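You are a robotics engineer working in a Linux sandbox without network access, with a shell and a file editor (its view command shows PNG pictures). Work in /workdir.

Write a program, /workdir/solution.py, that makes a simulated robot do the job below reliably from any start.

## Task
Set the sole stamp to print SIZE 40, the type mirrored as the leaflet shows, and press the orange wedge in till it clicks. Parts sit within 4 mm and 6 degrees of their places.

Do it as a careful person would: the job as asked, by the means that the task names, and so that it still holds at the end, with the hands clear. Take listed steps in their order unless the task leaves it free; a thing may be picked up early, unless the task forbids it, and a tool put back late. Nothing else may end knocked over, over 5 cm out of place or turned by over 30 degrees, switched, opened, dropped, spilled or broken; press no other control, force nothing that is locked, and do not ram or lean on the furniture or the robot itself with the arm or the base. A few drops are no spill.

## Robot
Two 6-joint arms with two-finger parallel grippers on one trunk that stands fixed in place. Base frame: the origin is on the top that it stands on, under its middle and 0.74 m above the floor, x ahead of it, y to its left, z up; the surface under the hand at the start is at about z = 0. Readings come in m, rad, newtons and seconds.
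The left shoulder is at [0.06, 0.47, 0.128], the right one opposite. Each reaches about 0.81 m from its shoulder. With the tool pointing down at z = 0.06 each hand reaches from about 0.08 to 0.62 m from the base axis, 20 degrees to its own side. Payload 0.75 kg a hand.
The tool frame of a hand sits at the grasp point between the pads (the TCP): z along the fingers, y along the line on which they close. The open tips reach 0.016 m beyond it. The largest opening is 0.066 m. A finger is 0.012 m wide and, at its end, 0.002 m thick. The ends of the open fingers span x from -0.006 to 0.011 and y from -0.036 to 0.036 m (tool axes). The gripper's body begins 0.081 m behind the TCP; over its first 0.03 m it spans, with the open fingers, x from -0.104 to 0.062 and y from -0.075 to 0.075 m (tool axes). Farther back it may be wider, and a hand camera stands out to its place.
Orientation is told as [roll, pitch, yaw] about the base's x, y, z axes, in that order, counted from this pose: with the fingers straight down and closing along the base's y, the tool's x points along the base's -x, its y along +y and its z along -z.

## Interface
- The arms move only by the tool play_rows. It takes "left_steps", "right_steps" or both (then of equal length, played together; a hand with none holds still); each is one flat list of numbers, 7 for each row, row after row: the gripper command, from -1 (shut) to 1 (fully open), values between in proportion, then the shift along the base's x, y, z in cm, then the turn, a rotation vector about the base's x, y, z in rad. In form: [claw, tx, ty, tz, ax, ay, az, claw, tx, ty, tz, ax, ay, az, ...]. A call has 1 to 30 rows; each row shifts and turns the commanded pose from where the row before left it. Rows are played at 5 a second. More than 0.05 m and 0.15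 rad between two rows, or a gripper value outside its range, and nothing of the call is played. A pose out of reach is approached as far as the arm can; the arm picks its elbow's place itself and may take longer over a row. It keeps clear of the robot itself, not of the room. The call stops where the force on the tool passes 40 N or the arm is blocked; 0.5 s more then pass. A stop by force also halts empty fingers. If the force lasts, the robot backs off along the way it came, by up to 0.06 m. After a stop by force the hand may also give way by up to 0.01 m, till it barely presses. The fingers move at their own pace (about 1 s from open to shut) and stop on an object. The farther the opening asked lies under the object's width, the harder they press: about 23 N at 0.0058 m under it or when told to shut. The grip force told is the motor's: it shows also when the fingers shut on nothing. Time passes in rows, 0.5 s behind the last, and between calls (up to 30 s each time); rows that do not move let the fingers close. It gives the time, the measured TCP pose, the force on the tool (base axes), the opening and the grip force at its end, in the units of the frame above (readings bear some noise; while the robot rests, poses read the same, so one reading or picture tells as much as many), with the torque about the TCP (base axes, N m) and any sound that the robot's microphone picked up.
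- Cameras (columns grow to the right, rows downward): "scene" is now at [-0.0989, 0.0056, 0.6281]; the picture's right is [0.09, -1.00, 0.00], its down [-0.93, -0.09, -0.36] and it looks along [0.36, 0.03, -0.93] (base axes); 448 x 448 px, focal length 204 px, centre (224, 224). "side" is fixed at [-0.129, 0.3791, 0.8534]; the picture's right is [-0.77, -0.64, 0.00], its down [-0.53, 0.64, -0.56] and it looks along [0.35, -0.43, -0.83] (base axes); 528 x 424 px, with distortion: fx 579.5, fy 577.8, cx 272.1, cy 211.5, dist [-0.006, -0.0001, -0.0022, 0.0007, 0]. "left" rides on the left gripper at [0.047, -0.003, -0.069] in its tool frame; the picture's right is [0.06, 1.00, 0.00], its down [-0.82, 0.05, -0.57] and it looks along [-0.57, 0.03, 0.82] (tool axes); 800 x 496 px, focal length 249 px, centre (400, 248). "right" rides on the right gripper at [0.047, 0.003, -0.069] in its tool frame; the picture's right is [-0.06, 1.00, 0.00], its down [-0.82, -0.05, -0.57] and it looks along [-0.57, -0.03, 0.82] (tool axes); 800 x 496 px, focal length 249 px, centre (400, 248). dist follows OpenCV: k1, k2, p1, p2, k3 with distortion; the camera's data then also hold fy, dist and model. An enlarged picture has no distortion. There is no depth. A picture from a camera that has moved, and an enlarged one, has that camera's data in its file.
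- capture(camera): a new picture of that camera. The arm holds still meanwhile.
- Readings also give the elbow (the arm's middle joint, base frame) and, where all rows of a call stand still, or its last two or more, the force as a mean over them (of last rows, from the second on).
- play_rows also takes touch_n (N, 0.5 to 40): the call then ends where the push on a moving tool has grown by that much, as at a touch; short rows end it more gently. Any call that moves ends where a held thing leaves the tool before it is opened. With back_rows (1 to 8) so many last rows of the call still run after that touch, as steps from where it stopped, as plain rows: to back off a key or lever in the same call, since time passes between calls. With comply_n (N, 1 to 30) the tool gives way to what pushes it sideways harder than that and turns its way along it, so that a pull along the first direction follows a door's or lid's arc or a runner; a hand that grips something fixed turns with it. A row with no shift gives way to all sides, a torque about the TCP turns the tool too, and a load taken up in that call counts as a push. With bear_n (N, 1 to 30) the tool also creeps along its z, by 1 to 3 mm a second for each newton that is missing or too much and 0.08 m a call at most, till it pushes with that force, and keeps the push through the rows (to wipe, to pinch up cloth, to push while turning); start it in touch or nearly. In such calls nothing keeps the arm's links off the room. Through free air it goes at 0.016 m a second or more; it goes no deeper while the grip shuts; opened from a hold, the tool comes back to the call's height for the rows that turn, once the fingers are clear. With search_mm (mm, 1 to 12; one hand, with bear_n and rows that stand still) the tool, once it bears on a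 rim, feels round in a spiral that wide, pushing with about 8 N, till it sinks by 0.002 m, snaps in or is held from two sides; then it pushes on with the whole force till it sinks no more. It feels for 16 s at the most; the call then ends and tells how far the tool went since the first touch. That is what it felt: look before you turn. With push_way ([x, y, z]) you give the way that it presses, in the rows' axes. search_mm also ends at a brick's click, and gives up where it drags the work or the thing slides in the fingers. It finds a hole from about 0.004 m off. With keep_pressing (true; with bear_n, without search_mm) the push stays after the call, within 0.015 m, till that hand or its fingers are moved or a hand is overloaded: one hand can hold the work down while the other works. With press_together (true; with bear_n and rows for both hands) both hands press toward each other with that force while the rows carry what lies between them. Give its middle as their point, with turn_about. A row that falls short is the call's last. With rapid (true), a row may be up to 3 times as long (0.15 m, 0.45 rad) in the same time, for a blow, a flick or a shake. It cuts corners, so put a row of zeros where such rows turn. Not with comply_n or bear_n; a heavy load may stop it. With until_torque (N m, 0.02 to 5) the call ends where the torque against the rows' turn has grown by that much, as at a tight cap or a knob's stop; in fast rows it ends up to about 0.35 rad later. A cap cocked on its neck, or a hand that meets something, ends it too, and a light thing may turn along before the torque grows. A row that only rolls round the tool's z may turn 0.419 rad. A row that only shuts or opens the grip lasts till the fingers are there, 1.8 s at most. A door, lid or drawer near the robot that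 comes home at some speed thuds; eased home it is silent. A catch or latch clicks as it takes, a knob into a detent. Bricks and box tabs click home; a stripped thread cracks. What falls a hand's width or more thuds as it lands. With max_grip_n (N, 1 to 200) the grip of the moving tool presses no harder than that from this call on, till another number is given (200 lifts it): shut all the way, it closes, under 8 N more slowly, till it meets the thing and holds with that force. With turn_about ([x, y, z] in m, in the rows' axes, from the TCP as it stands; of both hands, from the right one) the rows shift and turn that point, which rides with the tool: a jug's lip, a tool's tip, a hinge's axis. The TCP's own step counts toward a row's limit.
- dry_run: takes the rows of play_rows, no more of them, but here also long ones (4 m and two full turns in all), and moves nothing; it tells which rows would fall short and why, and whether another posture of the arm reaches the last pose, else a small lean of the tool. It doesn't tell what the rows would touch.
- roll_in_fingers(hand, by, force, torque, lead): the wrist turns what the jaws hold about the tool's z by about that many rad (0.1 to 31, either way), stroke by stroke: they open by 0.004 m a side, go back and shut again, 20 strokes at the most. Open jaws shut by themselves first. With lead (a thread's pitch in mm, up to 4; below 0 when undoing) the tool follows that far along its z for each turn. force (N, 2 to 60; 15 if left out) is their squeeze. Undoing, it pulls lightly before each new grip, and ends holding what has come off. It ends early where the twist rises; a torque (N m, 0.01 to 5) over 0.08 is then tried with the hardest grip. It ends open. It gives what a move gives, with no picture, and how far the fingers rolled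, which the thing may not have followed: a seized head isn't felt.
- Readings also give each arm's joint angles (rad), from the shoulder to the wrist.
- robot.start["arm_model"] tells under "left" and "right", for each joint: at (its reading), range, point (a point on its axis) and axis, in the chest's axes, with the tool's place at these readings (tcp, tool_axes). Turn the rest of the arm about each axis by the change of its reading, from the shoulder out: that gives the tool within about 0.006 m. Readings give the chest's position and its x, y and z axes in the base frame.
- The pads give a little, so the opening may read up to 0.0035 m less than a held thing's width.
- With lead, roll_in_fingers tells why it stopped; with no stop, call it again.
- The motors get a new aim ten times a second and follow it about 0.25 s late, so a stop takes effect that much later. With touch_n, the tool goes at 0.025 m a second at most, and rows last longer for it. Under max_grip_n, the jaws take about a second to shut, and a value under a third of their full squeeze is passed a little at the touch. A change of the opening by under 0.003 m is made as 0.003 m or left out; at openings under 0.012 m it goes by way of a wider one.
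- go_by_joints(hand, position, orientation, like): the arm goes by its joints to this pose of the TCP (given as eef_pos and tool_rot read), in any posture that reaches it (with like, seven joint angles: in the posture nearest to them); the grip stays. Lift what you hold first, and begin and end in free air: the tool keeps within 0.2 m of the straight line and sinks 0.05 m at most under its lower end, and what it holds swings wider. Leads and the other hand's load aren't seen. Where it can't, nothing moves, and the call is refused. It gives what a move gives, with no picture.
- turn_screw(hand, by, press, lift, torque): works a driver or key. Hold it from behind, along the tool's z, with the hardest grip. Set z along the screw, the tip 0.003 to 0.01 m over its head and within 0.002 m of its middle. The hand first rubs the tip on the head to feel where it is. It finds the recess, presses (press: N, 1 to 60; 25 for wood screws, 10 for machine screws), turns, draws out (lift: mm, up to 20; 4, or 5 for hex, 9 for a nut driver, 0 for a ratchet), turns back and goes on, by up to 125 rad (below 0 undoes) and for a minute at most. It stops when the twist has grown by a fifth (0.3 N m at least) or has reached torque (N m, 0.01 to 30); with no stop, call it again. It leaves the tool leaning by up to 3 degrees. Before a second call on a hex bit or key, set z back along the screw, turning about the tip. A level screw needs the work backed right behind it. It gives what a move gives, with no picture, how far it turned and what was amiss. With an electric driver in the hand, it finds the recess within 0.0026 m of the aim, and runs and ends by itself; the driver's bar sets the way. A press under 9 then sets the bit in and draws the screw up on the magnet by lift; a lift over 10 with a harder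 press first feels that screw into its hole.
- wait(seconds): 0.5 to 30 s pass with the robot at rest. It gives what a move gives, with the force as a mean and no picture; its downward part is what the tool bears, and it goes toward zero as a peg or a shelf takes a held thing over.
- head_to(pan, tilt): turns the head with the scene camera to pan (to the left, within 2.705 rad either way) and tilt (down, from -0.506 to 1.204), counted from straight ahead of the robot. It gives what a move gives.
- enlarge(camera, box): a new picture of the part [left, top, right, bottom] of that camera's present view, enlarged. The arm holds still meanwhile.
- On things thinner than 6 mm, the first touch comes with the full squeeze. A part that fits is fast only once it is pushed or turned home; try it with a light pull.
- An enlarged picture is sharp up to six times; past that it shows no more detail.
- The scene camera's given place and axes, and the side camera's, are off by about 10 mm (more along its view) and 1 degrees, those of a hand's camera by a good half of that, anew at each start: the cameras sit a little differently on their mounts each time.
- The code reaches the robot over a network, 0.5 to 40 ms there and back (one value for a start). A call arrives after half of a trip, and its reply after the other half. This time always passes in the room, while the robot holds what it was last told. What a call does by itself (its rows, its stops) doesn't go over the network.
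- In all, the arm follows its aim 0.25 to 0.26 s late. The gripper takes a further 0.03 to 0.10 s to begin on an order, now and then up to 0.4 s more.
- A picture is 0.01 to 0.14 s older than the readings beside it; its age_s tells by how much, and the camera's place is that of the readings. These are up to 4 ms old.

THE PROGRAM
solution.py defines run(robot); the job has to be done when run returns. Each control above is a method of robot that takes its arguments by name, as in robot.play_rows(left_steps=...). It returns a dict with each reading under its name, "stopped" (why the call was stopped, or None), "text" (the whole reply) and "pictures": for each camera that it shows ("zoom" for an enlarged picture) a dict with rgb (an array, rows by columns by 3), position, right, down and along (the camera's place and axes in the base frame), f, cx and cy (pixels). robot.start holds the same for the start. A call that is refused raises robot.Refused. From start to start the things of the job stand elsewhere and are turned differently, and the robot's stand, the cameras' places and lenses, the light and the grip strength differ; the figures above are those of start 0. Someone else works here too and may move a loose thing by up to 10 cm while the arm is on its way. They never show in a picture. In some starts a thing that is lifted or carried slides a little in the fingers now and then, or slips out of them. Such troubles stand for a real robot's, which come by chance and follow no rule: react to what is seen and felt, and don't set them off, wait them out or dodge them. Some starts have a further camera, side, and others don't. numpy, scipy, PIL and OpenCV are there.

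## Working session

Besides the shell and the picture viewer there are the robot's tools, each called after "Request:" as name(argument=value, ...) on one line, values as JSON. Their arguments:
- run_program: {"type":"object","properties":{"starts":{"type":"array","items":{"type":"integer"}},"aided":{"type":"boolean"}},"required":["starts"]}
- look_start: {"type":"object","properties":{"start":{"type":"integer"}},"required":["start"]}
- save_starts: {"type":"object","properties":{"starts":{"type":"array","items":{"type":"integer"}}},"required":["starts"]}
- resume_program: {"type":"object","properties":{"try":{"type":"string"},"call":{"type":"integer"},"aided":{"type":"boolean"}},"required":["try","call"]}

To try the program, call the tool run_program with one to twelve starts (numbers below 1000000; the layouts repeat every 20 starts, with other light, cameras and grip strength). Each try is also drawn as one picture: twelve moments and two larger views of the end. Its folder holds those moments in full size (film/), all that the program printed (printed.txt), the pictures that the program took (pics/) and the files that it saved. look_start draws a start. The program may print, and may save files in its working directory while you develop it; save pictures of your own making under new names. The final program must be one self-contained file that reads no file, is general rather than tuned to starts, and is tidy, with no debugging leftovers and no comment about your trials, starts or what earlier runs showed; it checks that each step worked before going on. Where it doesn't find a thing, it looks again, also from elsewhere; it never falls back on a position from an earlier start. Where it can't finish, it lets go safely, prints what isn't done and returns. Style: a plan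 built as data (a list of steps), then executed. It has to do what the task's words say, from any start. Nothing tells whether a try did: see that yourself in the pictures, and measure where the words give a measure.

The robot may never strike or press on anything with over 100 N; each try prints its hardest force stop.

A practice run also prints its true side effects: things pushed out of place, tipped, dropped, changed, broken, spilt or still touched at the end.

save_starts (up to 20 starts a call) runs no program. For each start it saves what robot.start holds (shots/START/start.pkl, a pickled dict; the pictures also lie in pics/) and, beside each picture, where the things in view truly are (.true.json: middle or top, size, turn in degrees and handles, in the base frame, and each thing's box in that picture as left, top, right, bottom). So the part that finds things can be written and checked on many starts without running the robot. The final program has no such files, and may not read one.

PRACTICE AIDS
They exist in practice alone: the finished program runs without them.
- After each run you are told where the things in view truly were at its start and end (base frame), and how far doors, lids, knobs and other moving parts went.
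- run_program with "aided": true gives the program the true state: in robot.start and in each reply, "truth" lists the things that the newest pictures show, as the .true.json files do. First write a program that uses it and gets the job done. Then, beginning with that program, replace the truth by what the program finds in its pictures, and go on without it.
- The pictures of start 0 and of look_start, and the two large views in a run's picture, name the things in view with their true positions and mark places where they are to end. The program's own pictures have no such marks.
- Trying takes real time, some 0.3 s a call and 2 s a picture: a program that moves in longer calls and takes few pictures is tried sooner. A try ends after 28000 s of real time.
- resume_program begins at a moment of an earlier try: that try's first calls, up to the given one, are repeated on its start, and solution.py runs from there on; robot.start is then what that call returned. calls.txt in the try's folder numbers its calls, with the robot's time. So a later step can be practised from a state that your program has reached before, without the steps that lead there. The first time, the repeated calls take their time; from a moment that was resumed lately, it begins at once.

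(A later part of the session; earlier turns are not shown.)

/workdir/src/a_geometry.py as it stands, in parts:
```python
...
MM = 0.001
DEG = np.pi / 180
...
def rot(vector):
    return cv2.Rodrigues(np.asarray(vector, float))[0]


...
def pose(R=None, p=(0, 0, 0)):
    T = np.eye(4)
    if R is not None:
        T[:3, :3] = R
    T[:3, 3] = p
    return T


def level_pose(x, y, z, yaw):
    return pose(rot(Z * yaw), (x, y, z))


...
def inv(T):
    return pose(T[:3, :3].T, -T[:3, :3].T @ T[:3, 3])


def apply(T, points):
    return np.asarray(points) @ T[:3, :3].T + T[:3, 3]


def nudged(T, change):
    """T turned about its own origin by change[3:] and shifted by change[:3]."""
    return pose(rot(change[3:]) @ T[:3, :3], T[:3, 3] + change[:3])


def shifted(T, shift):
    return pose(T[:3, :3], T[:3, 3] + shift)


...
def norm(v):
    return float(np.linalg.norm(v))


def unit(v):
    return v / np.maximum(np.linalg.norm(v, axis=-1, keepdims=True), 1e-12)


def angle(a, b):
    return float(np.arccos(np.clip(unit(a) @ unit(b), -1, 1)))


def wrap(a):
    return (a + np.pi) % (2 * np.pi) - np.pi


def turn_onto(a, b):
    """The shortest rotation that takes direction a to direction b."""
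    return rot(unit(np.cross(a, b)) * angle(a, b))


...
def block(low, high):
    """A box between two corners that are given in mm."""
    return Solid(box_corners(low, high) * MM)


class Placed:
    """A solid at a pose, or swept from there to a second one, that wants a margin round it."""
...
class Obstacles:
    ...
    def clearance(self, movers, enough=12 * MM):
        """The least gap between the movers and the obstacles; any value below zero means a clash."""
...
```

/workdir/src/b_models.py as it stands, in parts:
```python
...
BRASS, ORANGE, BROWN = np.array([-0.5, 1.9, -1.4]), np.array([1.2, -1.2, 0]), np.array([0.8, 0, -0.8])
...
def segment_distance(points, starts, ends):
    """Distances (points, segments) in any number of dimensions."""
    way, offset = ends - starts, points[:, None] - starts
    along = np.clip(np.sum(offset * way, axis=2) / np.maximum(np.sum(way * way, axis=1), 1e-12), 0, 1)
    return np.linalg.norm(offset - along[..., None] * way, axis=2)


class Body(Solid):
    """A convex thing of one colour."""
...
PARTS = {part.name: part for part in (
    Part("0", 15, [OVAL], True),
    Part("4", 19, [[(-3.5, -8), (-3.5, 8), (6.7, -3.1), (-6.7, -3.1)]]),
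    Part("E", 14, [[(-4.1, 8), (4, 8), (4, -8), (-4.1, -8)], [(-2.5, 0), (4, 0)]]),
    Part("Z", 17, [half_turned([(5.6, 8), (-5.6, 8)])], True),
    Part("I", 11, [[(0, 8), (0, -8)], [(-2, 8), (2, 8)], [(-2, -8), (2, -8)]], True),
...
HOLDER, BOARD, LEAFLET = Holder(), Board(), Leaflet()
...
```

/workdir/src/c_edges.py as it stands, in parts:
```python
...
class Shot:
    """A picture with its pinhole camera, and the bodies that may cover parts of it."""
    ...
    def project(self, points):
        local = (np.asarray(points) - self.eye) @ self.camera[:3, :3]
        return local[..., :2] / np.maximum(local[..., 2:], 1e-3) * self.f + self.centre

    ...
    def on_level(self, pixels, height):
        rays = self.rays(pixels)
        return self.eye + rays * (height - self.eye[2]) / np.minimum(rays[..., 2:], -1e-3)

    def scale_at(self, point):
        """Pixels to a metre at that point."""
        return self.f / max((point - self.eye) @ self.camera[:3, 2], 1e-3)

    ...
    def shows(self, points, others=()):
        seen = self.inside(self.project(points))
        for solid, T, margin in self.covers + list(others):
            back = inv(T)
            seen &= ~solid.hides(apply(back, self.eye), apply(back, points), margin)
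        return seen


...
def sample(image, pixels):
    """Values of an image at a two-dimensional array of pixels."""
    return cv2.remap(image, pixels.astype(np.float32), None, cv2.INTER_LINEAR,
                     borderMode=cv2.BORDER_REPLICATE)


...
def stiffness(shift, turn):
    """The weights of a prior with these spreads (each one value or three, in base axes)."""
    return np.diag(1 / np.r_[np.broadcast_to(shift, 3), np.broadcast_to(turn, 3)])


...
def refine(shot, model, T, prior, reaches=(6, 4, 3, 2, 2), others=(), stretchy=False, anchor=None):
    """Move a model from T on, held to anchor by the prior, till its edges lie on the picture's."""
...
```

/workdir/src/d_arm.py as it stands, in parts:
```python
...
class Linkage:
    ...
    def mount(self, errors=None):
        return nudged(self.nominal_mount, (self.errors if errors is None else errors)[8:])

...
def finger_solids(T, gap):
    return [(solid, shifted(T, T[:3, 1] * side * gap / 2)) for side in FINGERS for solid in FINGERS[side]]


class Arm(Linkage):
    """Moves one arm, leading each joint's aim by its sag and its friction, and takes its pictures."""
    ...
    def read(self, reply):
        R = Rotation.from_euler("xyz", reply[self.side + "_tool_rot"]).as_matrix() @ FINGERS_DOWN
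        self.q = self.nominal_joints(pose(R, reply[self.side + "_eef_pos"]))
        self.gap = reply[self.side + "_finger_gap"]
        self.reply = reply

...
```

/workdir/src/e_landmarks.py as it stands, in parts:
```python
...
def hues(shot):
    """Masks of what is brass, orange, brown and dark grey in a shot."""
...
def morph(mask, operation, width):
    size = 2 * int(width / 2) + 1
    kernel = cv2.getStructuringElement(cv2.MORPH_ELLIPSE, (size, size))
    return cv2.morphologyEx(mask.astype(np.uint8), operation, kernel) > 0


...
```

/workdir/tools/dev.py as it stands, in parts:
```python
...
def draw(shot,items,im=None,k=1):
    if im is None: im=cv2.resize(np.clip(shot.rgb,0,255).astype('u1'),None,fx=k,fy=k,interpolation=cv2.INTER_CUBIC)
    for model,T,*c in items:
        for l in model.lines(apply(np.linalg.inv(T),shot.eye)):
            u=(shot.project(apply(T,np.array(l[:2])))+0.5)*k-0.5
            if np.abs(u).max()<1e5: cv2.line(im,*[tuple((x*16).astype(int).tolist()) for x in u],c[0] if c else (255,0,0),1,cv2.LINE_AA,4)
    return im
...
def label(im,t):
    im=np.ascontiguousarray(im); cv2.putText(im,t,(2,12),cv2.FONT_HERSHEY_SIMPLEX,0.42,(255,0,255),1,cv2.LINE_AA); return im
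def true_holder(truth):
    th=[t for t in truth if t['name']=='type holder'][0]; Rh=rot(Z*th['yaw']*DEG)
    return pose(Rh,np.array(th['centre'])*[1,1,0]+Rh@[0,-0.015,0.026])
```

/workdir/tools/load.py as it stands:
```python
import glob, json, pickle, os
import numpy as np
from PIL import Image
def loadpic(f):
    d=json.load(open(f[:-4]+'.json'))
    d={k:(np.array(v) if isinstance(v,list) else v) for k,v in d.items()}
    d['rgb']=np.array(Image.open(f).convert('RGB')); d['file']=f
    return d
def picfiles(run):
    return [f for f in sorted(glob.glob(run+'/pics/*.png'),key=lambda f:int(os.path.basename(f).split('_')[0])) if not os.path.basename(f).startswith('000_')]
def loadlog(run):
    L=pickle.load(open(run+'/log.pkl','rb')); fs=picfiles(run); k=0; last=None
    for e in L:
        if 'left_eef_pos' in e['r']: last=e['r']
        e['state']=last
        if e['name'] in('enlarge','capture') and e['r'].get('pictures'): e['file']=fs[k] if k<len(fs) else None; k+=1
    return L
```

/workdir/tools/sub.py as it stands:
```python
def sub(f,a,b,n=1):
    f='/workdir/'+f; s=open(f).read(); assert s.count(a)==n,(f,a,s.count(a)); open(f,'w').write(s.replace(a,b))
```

```bash
cd /workdir && cat > src/f_pieces.py <<'E'


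# ---------------------------------------------------------------- telling the pieces apart

@dataclass
class Reading:
    """One way to understand what a shot shows: this part at this pose."""

    part: Part
    T: np.ndarray
    score: float


KINDS = {"brass": [part for part in PARTS.values() if len(part.strokes)],
         "orange": [PARTS["wedge"]], "grey": [PARTS["spacer"]]}
BLANKS = {"brass": [Body(block((-half, -11, -13), (half, 11, 13)).corners, BRASS) for half in (6, 7.8, 9.6)],
          "orange": [Body(block((-7.5, -11, -17), (7.5, 11, 17)).corners, ORANGE)],
          "grey": [Body(PARTS["spacer"].solids[0].corners, None)]}
QUARTER_TURNS = [pose(np.round(R)) for R in Rotation.create_group("O").as_matrix()]
LEVELS = (0, BOARD.height, HOLDER.height - HOLDER.slot[2], HOLDER.tab.high[2] + HOLDER.height, HOLDER.height)


def kind_of(part):
    return next(kind for kind, parts in KINDS.items() if part in parts)


def upward(T):
    """The signed axis of a block that points up most nearly."""
    k = np.argmax(np.abs(T[2, :3]))
    return np.eye(3)[k] * np.sign(T[2, k])


def lean(T):
    return angle(T[:3, :3] @ upward(T), Z)


def levelled(T):
    return pose(turn_onto(T[:3, :3] @ upward(T), Z) @ T[:3, :3], T[:3, 3])


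def lowest(solid, T):
    return apply(T, solid.corners)[:, 2].min()


def alike(part, A, B, within=25 * DEG):
    """Whether two poses turn a part the same way, as far as that can matter."""
    relative = A[:3, :3].T @ B[:3, :3]
    sideways = abs(relative[0, 0]) if part.two_way else relative[0, 0]
    return min(sideways, relative[2, 2]) > np.cos(within)


def come_to_rest(solid, T, eye, ground):
    """T moved along the line of sight to the lowest level on which the solid can lie."""
    sight = T[:3, 3] - eye
    for level in LEVELS:
        resting = shifted(T, sight * (level - lowest(solid, T)) / sight[2])
        if ground.clearance([Placed(solid, shifted(resting, 2.5 * MM * Z), -2.5 * MM)]) > 0:
            break
    return resting


def rest_prior(tilt=1 * DEG):
    return stiffness((0.02, 0.02, 2 * MM), (tilt, tilt, 20 * DEG))


def glyph_mismatch(shot, part, T, others=()):
    """How badly the dark marks on a type's faces agree with its glyph, from 0 to 1."""
    eye = apply(inv(T), shot.eye)
    grid = np.mgrid[-1:1:21j, -1:1:21j].reshape(2, -1).T
    wrong = total = 1e-9
    for axis in range(3):
        side = np.sign(eye[axis])
        points = np.insert(grid, axis, side, axis=1) * (part.size / 2 - 1.3 * MM * (np.arange(3) != axis))
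        sight = unit(eye - points.mean(axis=0))
        shown = shot.shows(apply(T, points), others)
        if side * sight[axis] < 0.2 or shown.sum() < 40:
            continue
        points = points[shown]
        level = sample(shot.log, shot.project(apply(T, points))[None])[0, :, :2].mean(axis=1)
        dark = np.clip((np.percentile(level, 80) - level - 0.15) / 0.35, 0, 1)
        expected = np.zeros(len(points))
        if axis == 2 and side > 0:
            flat = [p - (p @ sight)[..., None] * sight for p in (points, *part.strokes.transpose(1, 0, 2))]
            blur = 0.3 * MM + 1.5 / shot.scale_at(T[:3, 3])
            expected = np.clip(0.5 + (part.STROKE - segment_distance(*flat).min(axis=1)) / blur, 0, 1)
        weight = 1.0 if axis == 2 else 0.4
        wrong += weight * np.sum((dark - expected) ** 2)
        total += weight * len(points)
    return wrong / total


def read_box(shot, kind, size, T, prior, others=()):
    """The readings, best first, of a block of about this size at T."""
    found = []
    step = np.clip(1.2 * MM * shot.scale_at(T[:3, 3]), 2.5, 7)
    for part in KINDS[kind]:
        tried = []
        for quarter in QUARTER_TURNS:
            start = T @ quarter
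            fits = np.abs(np.abs(quarter[:3, :3]) @ part.size - size).max() < 3.2 * MM
            if fits and not any(alike(part, start, other) for other in tried):
                tried.append(start)
                fit = refine(shot, part, start, prior, (step, 0.6 * step, 2), others)
                marks = glyph_mismatch(shot, part, fit.T, others) if kind == "brass" else 0
                found.append(Reading(part, fit.T, fit.support - 2 * marks))
    return sorted(found, key=lambda reading: -reading.score)


def silhouette_starts(shot, kind, votes, point):
    """Blocks near a point, lying every way, whose silhouettes gather most votes."""
    zoom, centre = 1.2 / MM / shot.scale_at(point), shot.project(point)
    patch = cv2.warpAffine(votes, np.column_stack([zoom * np.eye(2), 48 - zoom * centre]), (97, 97))
    starts = []
    for R in (np.eye(3), rot(X * np.pi / 2), rot(Y * np.pi / 2)):
        tried = []
        for blank, yaw in itertools.product(BLANKS[kind], np.arange(0, 180, 10) * DEG):
            T = pose(rot(Z * yaw) @ R, point)
            corners = 16 * (zoom * (shot.project(apply(T, blank.corners)) - centre) + 30)
            template = cv2.fillConvexPoly(np.zeros((61, 61), np.float32),
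                                          cv2.convexHull(corners.astype(np.int32)), 1, shift=4)
            _, score, _, where = cv2.minMaxLoc(cv2.matchTemplate(patch, template, cv2.TM_CCORR))
            T[:3, 3] = shot.on_level(centre + (np.array(where) - 18) / zoom, point[2])
            tried.append((score, yaw, blank, T))
        kept = []
        for start in sorted(tried, key=lambda start: -start[0]):
            if len(kept) < 4 and all(abs(wrap(2 * (start[1] - other[1]))) > 30 * DEG for other in kept):
                kept.append(start)
        starts += kept
    best = max(start[0] for start in starts)
    return [(blank, T) for score, _, blank, T in starts if score > 0.7 * best]


def read_blob(shot, kind, votes, point, ground, others=()):
    """The readings, best first, of the piece that a blob of votes round a point shows."""
    step = np.clip(2.5 * MM * shot.scale_at(point), 4, 14)
    boxes = []
    for blank, T in silhouette_starts(shot, kind, votes, point):
        T = come_to_rest(blank, T, shot.eye, ground)
        at_edge = ground.clearance([Placed(blank, shifted(T, 3 * MM * Z), 0)]) < 2 * MM or any(
            ground.clearance([Placed(blank, shifted(T, 3 * MM * Z + 12 * MM * way))]) < 0 for way in (X, Y, -X, -Y))
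        for tilt in (1 * DEG, 20 * DEG)[:1 + (at_edge or T[2, 3] > blank.high.max() + 2 * MM)]:
            fit = refine(shot, blank, T, rest_prior(tilt), (step, step, 0.6 * step, 0.4 * step, 2), others,
                         stretchy=kind == "brass")
            if tilt < 2 * DEG or lean(fit.T) > 9 * DEG:
                boxes.append((fit.support, 2 * blank.high * (fit.stretch, 1, 1), tilt,
                              come_to_rest(blank, fit.T, shot.eye, ground)))
    found, tried = [], []
    for support, size, tilt, T in sorted(boxes, key=lambda box: -box[0]):
        shape = T[:3, :3] * size @ T[:3, :3].T
        if support > 0.3 and len(tried) < 3 and all(np.abs(shape - other).max() > 1.2 * MM for other in tried):
            tried.append(shape)
            found += read_box(shot, kind, size, T, rest_prior(tilt), others)
    for reading in found:
        reading.score -= 0.08 * (lean(reading.T) > 6 * DEG)
    return sorted(found, key=lambda reading: -reading.score)


def thickest(shot, mask, least=3.3 * MM):
    """The point over the table at which a mask is thickest, or None where it is too thin for a piece."""
    depth = cv2.distanceTransform(np.pad(mask, 1).astype(np.uint8), cv2.DIST_L2, 3)[1:-1, 1:-1]
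    _, radius, _, pixel = cv2.minMaxLoc(depth)
    point = shot.on_level(np.array(pixel), 0.015)
    return point if radius > least * shot.scale_at(point) else None
E
cat > /tmp/t5.py <<'E'
exec(open('/workdir/tools/dev.py').read())
import time
ims=[]
NAME={'z':'Z','s':'S','e':'E','i':'I','four':'4','nought':'0','spacer':'spacer','wedge':'wedge','seven':'7','r':'R','three':'3','l':'L'}
def desc(r): return f'{r.part.name}:{"xyz"[np.abs(upward(r.T)).argmax()]}{int(upward(r.T).sum()):+d}/{lean(r.T)/DEG:.0f}={r.score:.2f}'
CORR={0:[-12.45,2.82,8.64,-8.4,11.17,4.34],1:[-10.14,3.11,3.88,6.43,0.21,5.49],4:[-7.6,-12.59,19.7,-13.56,-1.85,13.75],11:[-2.03,4.85,13.13,1.2,-13.14,-5.79]}
def ground_of(truth):
    b=[Placed(s,true_holder(truth)) for s in HOLDER.solids]+[Placed(BOARD,level_pose(*t['centre'][:2],0.008,t['yaw']*DEG)) for t in truth if 'board' in t['name']]
    return Obstacles(b)
if __name__=='__main__':
  for s in (0,1,4,11):
    L=loadlog(f'runs/006_start{s}'); truth=L[0]['r']['truth']; G=ground_of(truth)
    tiles=[Shot(loadpic(e['file'])) for e in L if e['tag']=='tile']
    for sh in tiles: sh.camera=nudged(sh.camera,np.array(CORR[s])*MM)
    for t in truth:
        if 'board' in t['name'] or 'leaf' in t['name'] or 'holder' in t['name']: continue
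        c=np.array(t['centre']); sh=min(tiles,key=lambda x:norm(x.project(c)-224)); n=NAME[t['name'].split()[1]]; kind=kind_of(PARTS[n])
        t0=time.time(); m=morph(hues(sh)[kind],cv2.MORPH_CLOSE,4*MM*sh.scale_at(c))
        R=read_blob(sh,kind,2*m.astype('f4')-1,sh.on_level(sh.project(c),0.015),G)
        b=R[0]; other=[r for r in R if r.part is not b.part or not alike(b.part,b.T,r.T)]
        print(s,n,t['tilt'],'|',desc(b),1000*(b.T[:3,3]-c),'|',*[desc(r) for r in other[:2]],'%.1fs'%(time.time()-t0), '' if b.part.name==n else '<<<')
        u=sh.project(c).astype(int); im=np.pad(draw(sh,[(b.part,b.T,(0,255,255))],k=2),((80,80),(80,80),(0,0)))
        ims.append(label(im[2*u[1]+15:2*u[1]+145,2*u[0]+15:2*u[0]+145],n+' '+b.part.name))
  grid(ims,12)
E
python3 /tmp/t5.py
```

```text
0 Z 0 | Z:z+1/1=0.82 [ 0.26 -0.69 -0.43] | R:y+1/2=0.47 R:y-1/2=0.47 1.7s 
0 S 0 | S:z+1/0=0.88 [ 0.06 -0.27 -0.71] | S:y-1/1=0.53 S:z-1/0=0.35 1.2s 
0 E 0 | E:z+1/1=0.88 [ 0.4  -0.74 -0.94] | L:z+1/0=0.57 E:z+1/1=0.42 1.2s 
0 I 90 | 7:x+1/1=0.76 [-0.23 -0.28 -0.38] | 7:x-1/1=0.76 I:x+1/1=0.67 1.3s <<<
0 4 0 | 4:z+1/0=0.90 [-0.49  0.84 -0.57] | 4:y+1/1=0.58 4:y-1/1=0.58 1.4s 
0 0 90 | 0:x+1/1=0.98 [ 0.34  1.29 -2.13] | E:x-1/1=0.95 E:x+1/1=0.95 1.6s 
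0 spacer 0 | spacer:z+1/0=0.93 [-0.51  0.57 -0.72] | spacer:y+1/1=0.89 spacer:z-1/0=0.88 0.6s 
0 wedge 90 | wedge:x-1/0=0.96 [ 0.71  0.22 -1.43] | wedge:x-1/1=0.66 wedge:x+1/0=0.65 0.5s 
0 7 0 | 7:z+1/1=0.85 [-0.18  0.63 -0.5 ] | 7:y-1/10=0.58 7:y+1/10=0.58 1.2s 
0 R 0 | R:z+1/1=0.86 [ 0.18 -0.39 -0.69] | R:y+1/1=0.50 R:y-1/1=0.50 2.1s 
0 3 0 | 3:z+1/1=0.90 [-0.05  0.98 -1.18] | 3:z+1/1=0.58 3:z-1/1=0.56 1.6s 
0 L 0 | L:z+1/1=0.88 [ 0.12 -0.49 -0.88] | L:z-1/1=0.62 L:z-1/1=0.62 1.4s 
1 Z 90 | Z:y-1/2=0.90 [-0.44  0.71  0.46] | Z:y-1/1=0.82 S:y-1/2=0.80 1.4s 
1 S 0 | S:z+1/1=0.89 [ 0.34 -1.21 -1.19] | S:z-1/1=0.53 S:y-1/1=0.47 1.6s 
1 E 0 | E:z+1/1=0.86 [ 0.52 -0.8  -1.02] | L:z+1/1=0.65 E:y-1/1=0.55 1.5s 
1 I 90 | I:y-1/1=0.97 [ 1.18 -0.66 -0.35] | 7:y+1/0=0.80 7:y-1/0=0.80 1.1s 
1 4 0 | 4:z+1/0=0.84 [-0.02  0.8  -0.83] | 4:z-1/1=0.49 4:z-1/1=0.49 1.7s 
1 0 0 | 0:z+1/1=0.89 [ 0.31  0.53 -0.38] | E:y+1/1=0.44 E:y-1/1=0.44 1.7s 
1 spacer 0 | spacer:z+1/1=0.92 [-0.38  0.49 -0.64] | spacer:y-1/1=0.89 spacer:y+1/0=0.87 0.5s 
1 wedge 109 | wedge:x+1/2=0.56 [-3.45 -0.77  1.59] | wedge:x-1/2=0.53 0.5s 
1 R 0 | R:z+1/1=0.86 [ 0.8  -0.88 -0.92] | R:y+1/1=0.50 R:y-1/1=0.50 1.6s 
1 7 0 | 7:z+1/1=0.86 [ 0.36  0.71 -0.6 ] | 7:y+1/9=0.62 7:y-1/9=0.62 1.3s 
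1 L 0 | L:z+1/1=0.84 [ 0.01 -0.53 -0.01] | L:y-1/2=0.58 L:y+1/2=0.58 1.7s 
1 3 0 | 3:z+1/0=0.92 [ 0.14  0.99 -1.25] | 3:z-1/1=0.61 3:z-1/1=0.61 2.1s 
4 Z 90 | Z:x+1/1=0.95 [ 3.02  0.01 -3.02] | R:x+1/0=0.92 R:x-1/0=0.92 1.4s 
4 S 0 | S:z+1/0=0.82 [ 1.3   0.01 -0.73] | 0:z+1/1=0.47 S:z-1/1=0.45 1.7s 
4 E 90 | E:x+1/0=0.97 [ 2.28 -0.52 -1.28] | E:x-1/0=0.97 L:x-1/1=0.95 1.7s 
4 I 0 | I:z+1/0=0.82 [ 1.2  -0.56 -0.22] | I:z-1/0=0.43 7:z+1/0=0.43 0.9s 
4 4 0 | 4:z+1/1=0.90 [ 0.18  0.36 -1.01] | 4:z-1/1=0.59 4:z-1/1=0.59 1.9s 
4 0 0 | 0:z+1/1=0.90 [-0.06  0.11 -0.57] | 0:z-1/1=0.43 S:y-1/2=0.43 1.5s 
4 spacer 0 | spacer:z+1/0=0.96 [-0.52  1.01 -1.05] | spacer:y-1/1=0.95 spacer:z-1/0=0.94 0.3s 
4 wedge 68 | wedge:x+1/1=0.47 [-3.36 -0.85  3.43] | wedge:x-1/0=0.35 wedge:z+1/15=0.31 0.4s 
4 L 0 | L:z+1/1=0.88 [ 1.68 -0.63 -0.53] | L:y+1/10=0.61 L:y-1/10=0.61 1.3s 
4 R 0 | R:z+1/1=0.87 [ 1.52 -0.2  -0.69] | R:y-1/2=0.55 R:y+1/2=0.55 1.7s 
4 3 0 | 3:z+1/1=0.88 [-0.28  0.39 -0.6 ] | 3:z+1/1=0.59 3:z-1/1=0.54 1.7s 
4 7 0 | 7:z+1/1=0.83 [-0.18  0.39 -0.55] | 7:y-1/2=0.62 7:y+1/2=0.62 1.3s 
11 Z 90 | Z:y-1/1=0.89 [0.88 0.71 0.06] | Z:y-1/1=0.84 S:y-1/1=0.77 1.4s 
11 S 0 | S:z+1/1=0.88 [ 0.62 -0.83 -0.97] | Z:y-1/2=0.40 S:z-1/0=0.40 1.6s 
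11 E 90 | E:y+1/1=0.79 [ 0.06 -0.22  0.22] | L:y+1/1=0.63 E:y-1/1=0.58 1.6s 
11 I 90 | I:y-1/0=0.82 [0.67 0.12 0.05] | 7:y+1/0=0.50 7:y-1/0=0.45 1.1s 
11 4 90 | 4:y+1/0=0.98 [ 2.27  0.04 -0.85] | 4:y-1/0=0.98 R:y-1/0=0.83 1.7s 
11 0 0 | 0:z+1/0=0.83 [ 1.28  0.44 -0.3 ] | 0:y-1/1=0.43 E:y+1/1=0.36 1.5s 
11 spacer 0 | spacer:z+1/0=0.94 [ 1.32  0.2  -0.92] | spacer:y-1/1=0.91 spacer:z-1/0=0.91 0.4s 
11 wedge 70 | wedge:x+1/1=0.53 [ 1.02  1.89 -3.55] | wedge:x-1/1=0.46 wedge:x-1/11=0.43 0.8s 
11 7 0 | 7:z+1/1=0.85 [ 1.17 -0.05 -0.4 ] | 7:y-1/1=0.58 7:y+1/1=0.58 1.3s 
11 R 0 | R:z+1/1=0.86 [ 0.64 -0.68 -1.3 ] | R:y-1/1=0.47 R:y+1/1=0.47 1.5s 
11 L 0 | L:z+1/1=0.86 [ 0.46 -0.36 -0.71] | L:z-1/1=0.57 L:z-1/1=0.57 1.2s 
11 3 0 | 3:z+1/1=0.87 [ 1.43  0.33 -0.51] | 3:z+1/1=0.56 3:y+1/2=0.55 1.6s 
```

View /tmp/a.png

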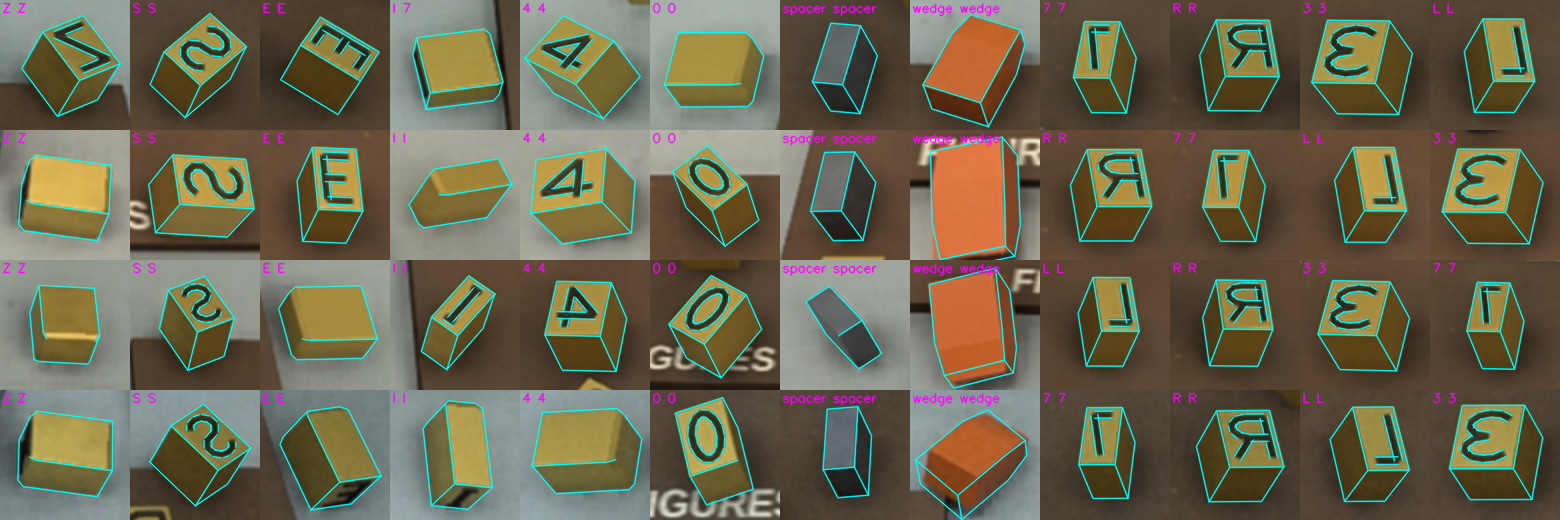

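```bash
cd /workdir && python3 - <<'E'
exec(open('tools/sub.py').read())
f='src/f_pieces.py'
sub(f,'''          "orange": [Body(block((-7.5, -11, -17), (7.5, 11, 17)).corners, ORANGE)],''','''          "orange": [Body(PARTS["wedge"].corners * (1, 1, end), ORANGE) for end in (1, -1)],''')
s=open(f).read()
a=s.index('def come_to_rest'); b=s.index('def rest_prior')
s=s[:a]+'''def come_to_rest(solid, T, eye, floor):
    """T moved along the line of sight to the lowest level on which the solid can lie."""
    sight = T[:3, 3] - eye
    for level in LEVELS:
        resting = shifted(T, sight * (level - lowest(solid, T)) / sight[2])
        inner = apply(resting, solid.corners * (1 - 3 * MM / solid.high))
        if np.all(floor(inner) < inner[:, 2]):
            break
    return resting


def leaning(T, floor):
    """T as it would lean on a step of the floor beside it, or None where the floor is even."""
    ring = np.array([rot(Z * a) @ X for a in np.arange(0, 360, 15) * DEG])
    rise = floor(T[:3, 3] + 18 * MM * ring) @ ring
    return nudged(T, np.r_[0, 0, 0, unit(np.cross(rise, Z)) * 20 * DEG]) if norm(rise) > 5 * MM else None


'''+s[b:]
a=s.index('def read_blob'); b=s.index('    found, tried = [], []')
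s=s[:a]+'''def read_blob(shot, kind, votes, point, floor, others=()):
    """The readings, best first, of the piece that a blob of votes round a point shows."""
    step = np.clip(2.5 * MM * shot.scale_at(point), 4, 14)
    boxes = []
    for blank, flat in silhouette_starts(shot, kind, votes, point):
        for T, tilt in ((flat, 1 * DEG), (leaning(flat, floor), 12 * DEG)):
            if T is not None:
                fit = refine(shot, blank, come_to_rest(blank, T, shot.eye, floor), rest_prior(tilt),
                             (step, step, 0.6 * step, 0.4 * step, 2), others, stretchy=kind == "brass")
                if T is flat or lean(fit.T) > 8 * DEG:
                    boxes.append((fit.support, 2 * blank.high * (fit.stretch, 1, 1), tilt,
                                  come_to_rest(blank, fit.T, shot.eye, floor)))
'''+s[b:]
open(f,'w').write(s)
s=open('/tmp/t5.py').read()
a=s.index('def ground_of'); b=s.index("if __name__")
s=s[:a]+'''def ground_of(truth):
    things=[(HOLDER,true_holder(truth))]+[(BOARD,level_pose(*t['centre'][:2],0.008,t['yaw']*DEG)) for t in truth if 'board' in t['name']]
    def floor(points):
        heights=np.zeros(len(points))
        for m,T in things:
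            local=apply(inv(T),points)[:,:2]
            for solid in m.solids:
                over=np.all((local>solid.low[:2])&(local<solid.high[:2]),axis=1)
                heights=np.maximum(heights,over*(m.height+solid.high[2]))
        return heights
    return floor
'''+s[b:]
s=s.replace("        t0=time.time()","        if t['tilt']==0 and n!='spacer' and (s,n) not in((0,'Z'),(1,'S'),(1,'0'),(4,'S'),(4,'0'),(11,'S')): continue\n        t0=time.time()")
open('/tmp/t5.py','w').write(s)
E
python3 /tmp/t5.py
```

```text
0 Z 0 | Z:z+1/1=0.82 [ 0.26 -0.69 -0.43] | R:y+1/2=0.47 R:y-1/2=0.47 1.1s 
0 I 90 | 7:x+1/1=0.76 [-0.23 -0.28 -0.38] | 7:x-1/1=0.76 I:x+1/16=0.71 0.8s <<<
0 0 90 | 0:x+1/1=0.98 [ 0.34  1.29 -2.13] | E:x-1/1=0.95 E:x+1/1=0.95 0.9s 
0 spacer 0 | spacer:z+1/0=0.93 [-0.51  0.57 -0.72] | spacer:y+1/1=0.89 spacer:z-1/0=0.88 0.3s 
0 wedge 90 | wedge:x+1/0=0.96 [ 0.53  0.15 -1.12] | wedge:x-1/0=0.67 wedge:x+1/10=0.62 0.5s 
1 Z 90 | Z:y-1/2=0.90 [-0.44  0.71  0.46] | Z:y-1/1=0.82 S:y-1/2=0.80 0.8s 
1 S 0 | S:z+1/1=0.89 [ 0.34 -1.21 -1.19] | S:z-1/1=0.53 S:y-1/1=0.47 1.1s 
1 I 90 | I:y-1/1=0.97 [ 1.18 -0.66 -0.35] | 7:y+1/0=0.80 7:y-1/0=0.80 0.7s 
1 0 0 | 0:z+1/1=0.89 [ 0.31  0.53 -0.38] | 0:y-1/1=0.50 0:z-1/1=0.44 1.1s 
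1 spacer 0 | spacer:z+1/1=0.92 [-0.38  0.49 -0.64] | spacer:y-1/1=0.89 spacer:y+1/0=0.87 0.3s 
1 wedge 109 | wedge:x-1/21=0.83 [-0.55  0.39 -0.87] | wedge:x+1/21=0.65 wedge:x-1/26=0.64 0.5s 
4 Z 90 | Z:x+1/1=0.95 [ 3.02  0.01 -3.02] | R:x+1/0=0.92 R:x-1/0=0.92 0.9s 
4 S 0 | S:z+1/0=0.82 [ 1.3   0.01 -0.73] | 0:z+1/1=0.47 S:z-1/1=0.45 1.1s 
4 E 90 | E:x+1/0=0.97 [ 2.28 -0.52 -1.28] | E:x-1/0=0.97 L:x-1/1=0.95 0.9s 
4 0 0 | 0:z+1/1=0.90 [-0.06  0.11 -0.57] | 0:z-1/1=0.43 S:y-1/2=0.43 0.9s 
4 spacer 0 | spacer:z+1/0=0.96 [-0.52  1.01 -1.05] | spacer:y-1/1=0.95 spacer:z-1/0=0.94 0.2s 
4 wedge 68 | wedge:x+1/29=0.83 [-0.67  0.24  0.55] | wedge:x-1/28=0.66 wedge:x-1/24=0.60 0.4s 
11 Z 90 | Z:y-1/1=0.89 [0.88 0.71 0.06] | Z:y-1/1=0.84 S:y-1/1=0.77 0.8s 
11 S 0 | S:z+1/1=0.88 [ 0.62 -0.83 -0.97] | E:z-1/6=0.49 E:z-1/6=0.49 1.0s 
11 E 90 | E:y+1/1=0.79 [ 0.06 -0.22  0.22] | E:x-1/25=0.64 E:x+1/25=0.64 1.0s 
11 I 90 | I:y-1/0=0.82 [0.67 0.12 0.05] | 7:y+1/0=0.50 7:y-1/0=0.45 0.7s 
11 4 90 | 4:y+1/0=0.98 [ 2.27  0.04 -0.85] | 4:y-1/0=0.98 R:y-1/0=0.83 1.0s 
11 spacer 0 | spacer:z+1/0=0.94 [ 1.32  0.2  -0.92] | spacer:y-1/1=0.91 spacer:z-1/0=0.91 0.2s 
11 wedge 70 | wedge:x+1/20=0.85 [ 1.17  0.01 -1.46] | wedge:x-1/30=0.57 wedge:x-1/0=0.41 0.5s 
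```

View /tmp/a.png

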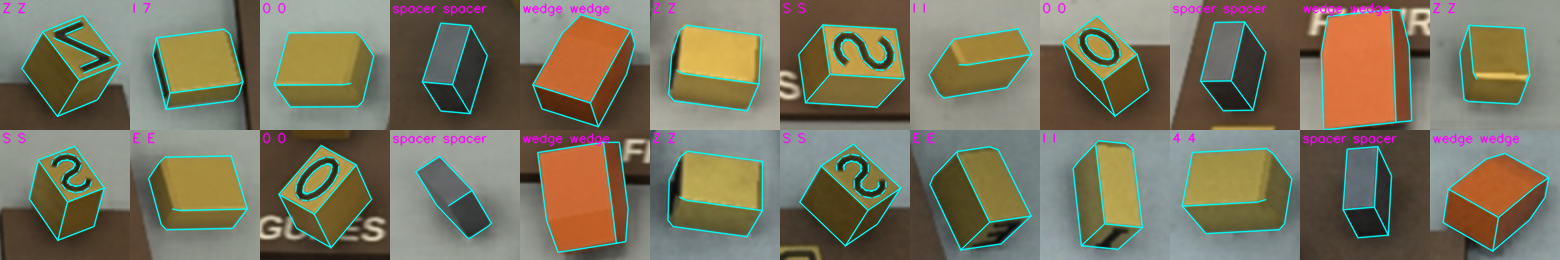

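```bash
cd /workdir && cat > /tmp/t6.py <<'E'
__name__='x'; exec(open('/tmp/t5.py').read())
class FakeRobot: pass
s=0; L=loadlog(f'runs/006_start{s}'); truth=L[0]['r']['truth']; G=ground_of(truth)
rb=FakeRobot(); rb.start=L[0]['r']
arms={h:Arm(rb,h) for h in('left','right')}
arms['right'].errors=np.array([-8.4,5.4,2.4,38.3,-7.3,-43.9,0,0,6.1,-4.3,-9.7,4.7,-9.1,6.5])*MM
arms['left'].errors=np.array([9.2,5.0,-5.7,16.8,37.4,48.7,0,0,1.5,3.2,3.5,8.7,-0.1,-2.7])*MM
for e in L:
    if e['tag'] and e['tag'][0]=='piece':
        a=arms[e['kw']['camera']]; a.read(e['state']); t=[t for t in truth if t['name']==e['tag'][1]][0]
        sh=Shot(loadpic(e['file']),a.T@a.mount(),[(so,T,0.7*MM) for so,T in finger_solids(a.T,a.gap)])
        c=np.array(t['centre']); n=NAME[t['name'].split()[1]]; kind=kind_of(PARTS[n])
        t0=time.time(); m=morph(hues(sh)[kind],cv2.MORPH_CLOSE,4*MM*sh.scale_at(c))
        R=read_blob(sh,kind,2*m.astype('f4')-1,sh.on_level(sh.project(c),0.015),G)
        if not R: print(n,'none'); ims.append(draw(sh,[])[120:380,270:530]); continue
        b=R[0]; other=[r for r in R if r.part is not b.part or not alike(b.part,b.T,r.T)]
        print(s,n,t['tilt'],'|',desc(b),1000*(b.T[:3,3]-c),'|',*[desc(r) for r in other[:2]],'%.1fs'%(time.time()-t0), '' if b.part.name==n else '<<<')
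        u=sh.project(c).astype(int); im=np.pad(draw(sh,[(b.part,b.T,(0,255,255))]),((130,130),(130,130),(0,0)))
        ims.append(label(im[u[1]:u[1]+260,u[0]:u[0]+260],n+' '+b.part.name))
grid(ims,8,size=(200,200))
E
python3 /tmp/t6.py
```

```text
0 Z 0 | Z:z+1/2=0.71 [-0.3   1.69 -4.94] | Z:z-1/2=0.40 S:z-1/0=0.35 1.8s 
0 Z 0 | Z:z+1/1=0.59 [-0.42  1.58 -4.45] | Z:z-1/0=0.36 Z:y-1/2=0.33 1.7s 
0 S 0 | S:z+1/1=0.77 [-0.11  0.49 -2.86] | S:z-1/1=0.42 Z:z-1/2=0.41 1.7s 
0 S 0 | S:z+1/0=0.68 [-0.03  1.01 -2.96] | Z:y-1/2=0.42 S:z-1/1=0.37 1.4s 
0 E 0 | E:z+1/1=0.77 [ 0.12  1.   -4.54] | L:z+1/1=0.58 E:z-1/1=0.32 1.1s 
0 E 0 | E:z+1/1=0.66 [-0.37  1.03 -4.04] | L:z+1/1=0.29 E:z-1/1=0.26 1.0s 
0 I 90 | I:x-1/4=0.82 [ 0.02  1.25 -5.01] | I:x+1/2=0.78 7:x+1/2=0.77 1.9s 
0 I 90 | 7:x-1/1=0.86 [-0.32  0.86 -5.31] | 7:x+1/1=0.86 I:x-1/3=0.77 1.4s <<<
0 R 0 | R:z+1/1=0.74 [-0.45  0.9  -3.17] | R:z-1/1=0.18 R:z-1/1=0.18 1.4s 
0 R 0 | R:z+1/1=0.69 [-0.34  1.12 -3.3 ] | 3:y+1/3=0.23 3:y-1/3=0.23 1.5s 
0 L 0 | L:z+1/1=0.83 [ 0.27  0.54 -3.17] | L:z-1/1=0.38 L:z-1/1=0.38 1.0s 
0 L 0 | L:z+1/1=0.81 [-0.06  0.97 -4.27] | L:z-1/0=0.51 L:z-1/0=0.51 1.3s 
0 4 0 | 4:z+1/0=0.84 [-4.18  2.17 -1.78] | 4:z-1/0=0.47 4:z-1/0=0.47 1.7s 
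0 4 0 | 4:z+1/1=0.81 [-4.09  2.09 -1.68] | 3:x-1/2=0.49 3:x+1/2=0.49 1.5s 
0 0 90 | Z:x+1/5=0.80 [-3.47  2.25 -4.09] | E:x+1/5=0.80 E:x-1/5=0.80 1.9s <<<
0 0 90 | Z:x-1/1=0.69 [-4.13  2.62 -4.93] | R:x+1/1=0.68 R:x-1/1=0.68 2.4s <<<
spacer none
spacer none
0 wedge 90 | wedge:x+1/0=0.92 [-2.   1.9 -1.4] | wedge:z+1/4=0.42 wedge:x-1/1=0.37 0.9s 
0 wedge 90 | wedge:x+1/1=0.97 [-1.46  1.9  -1.87] | wedge:x-1/2=0.57 wedge:z+1/0=0.50 0.7s 
0 7 0 | 7:z+1/0=0.82 [-2.61  1.55 -3.01] | 7:z-1/0=0.39 7:z-1/0=0.39 1.1s 
0 7 0 | 7:z+1/1=0.81 [-2.53  1.54 -2.14] | 7:z-1/1=0.49 7:z-1/1=0.49 1.6s 
0 3 0 | 3:z+1/0=0.86 [-3.53  0.34 -1.3 ] | 3:x-1/5=0.47 3:x+1/5=0.47 1.7s 
0 3 0 | 3:z+1/1=0.76 [-3.53  0.44 -1.36] | 3:z-1/1=0.48 3:z-1/1=0.48 1.2s 
```

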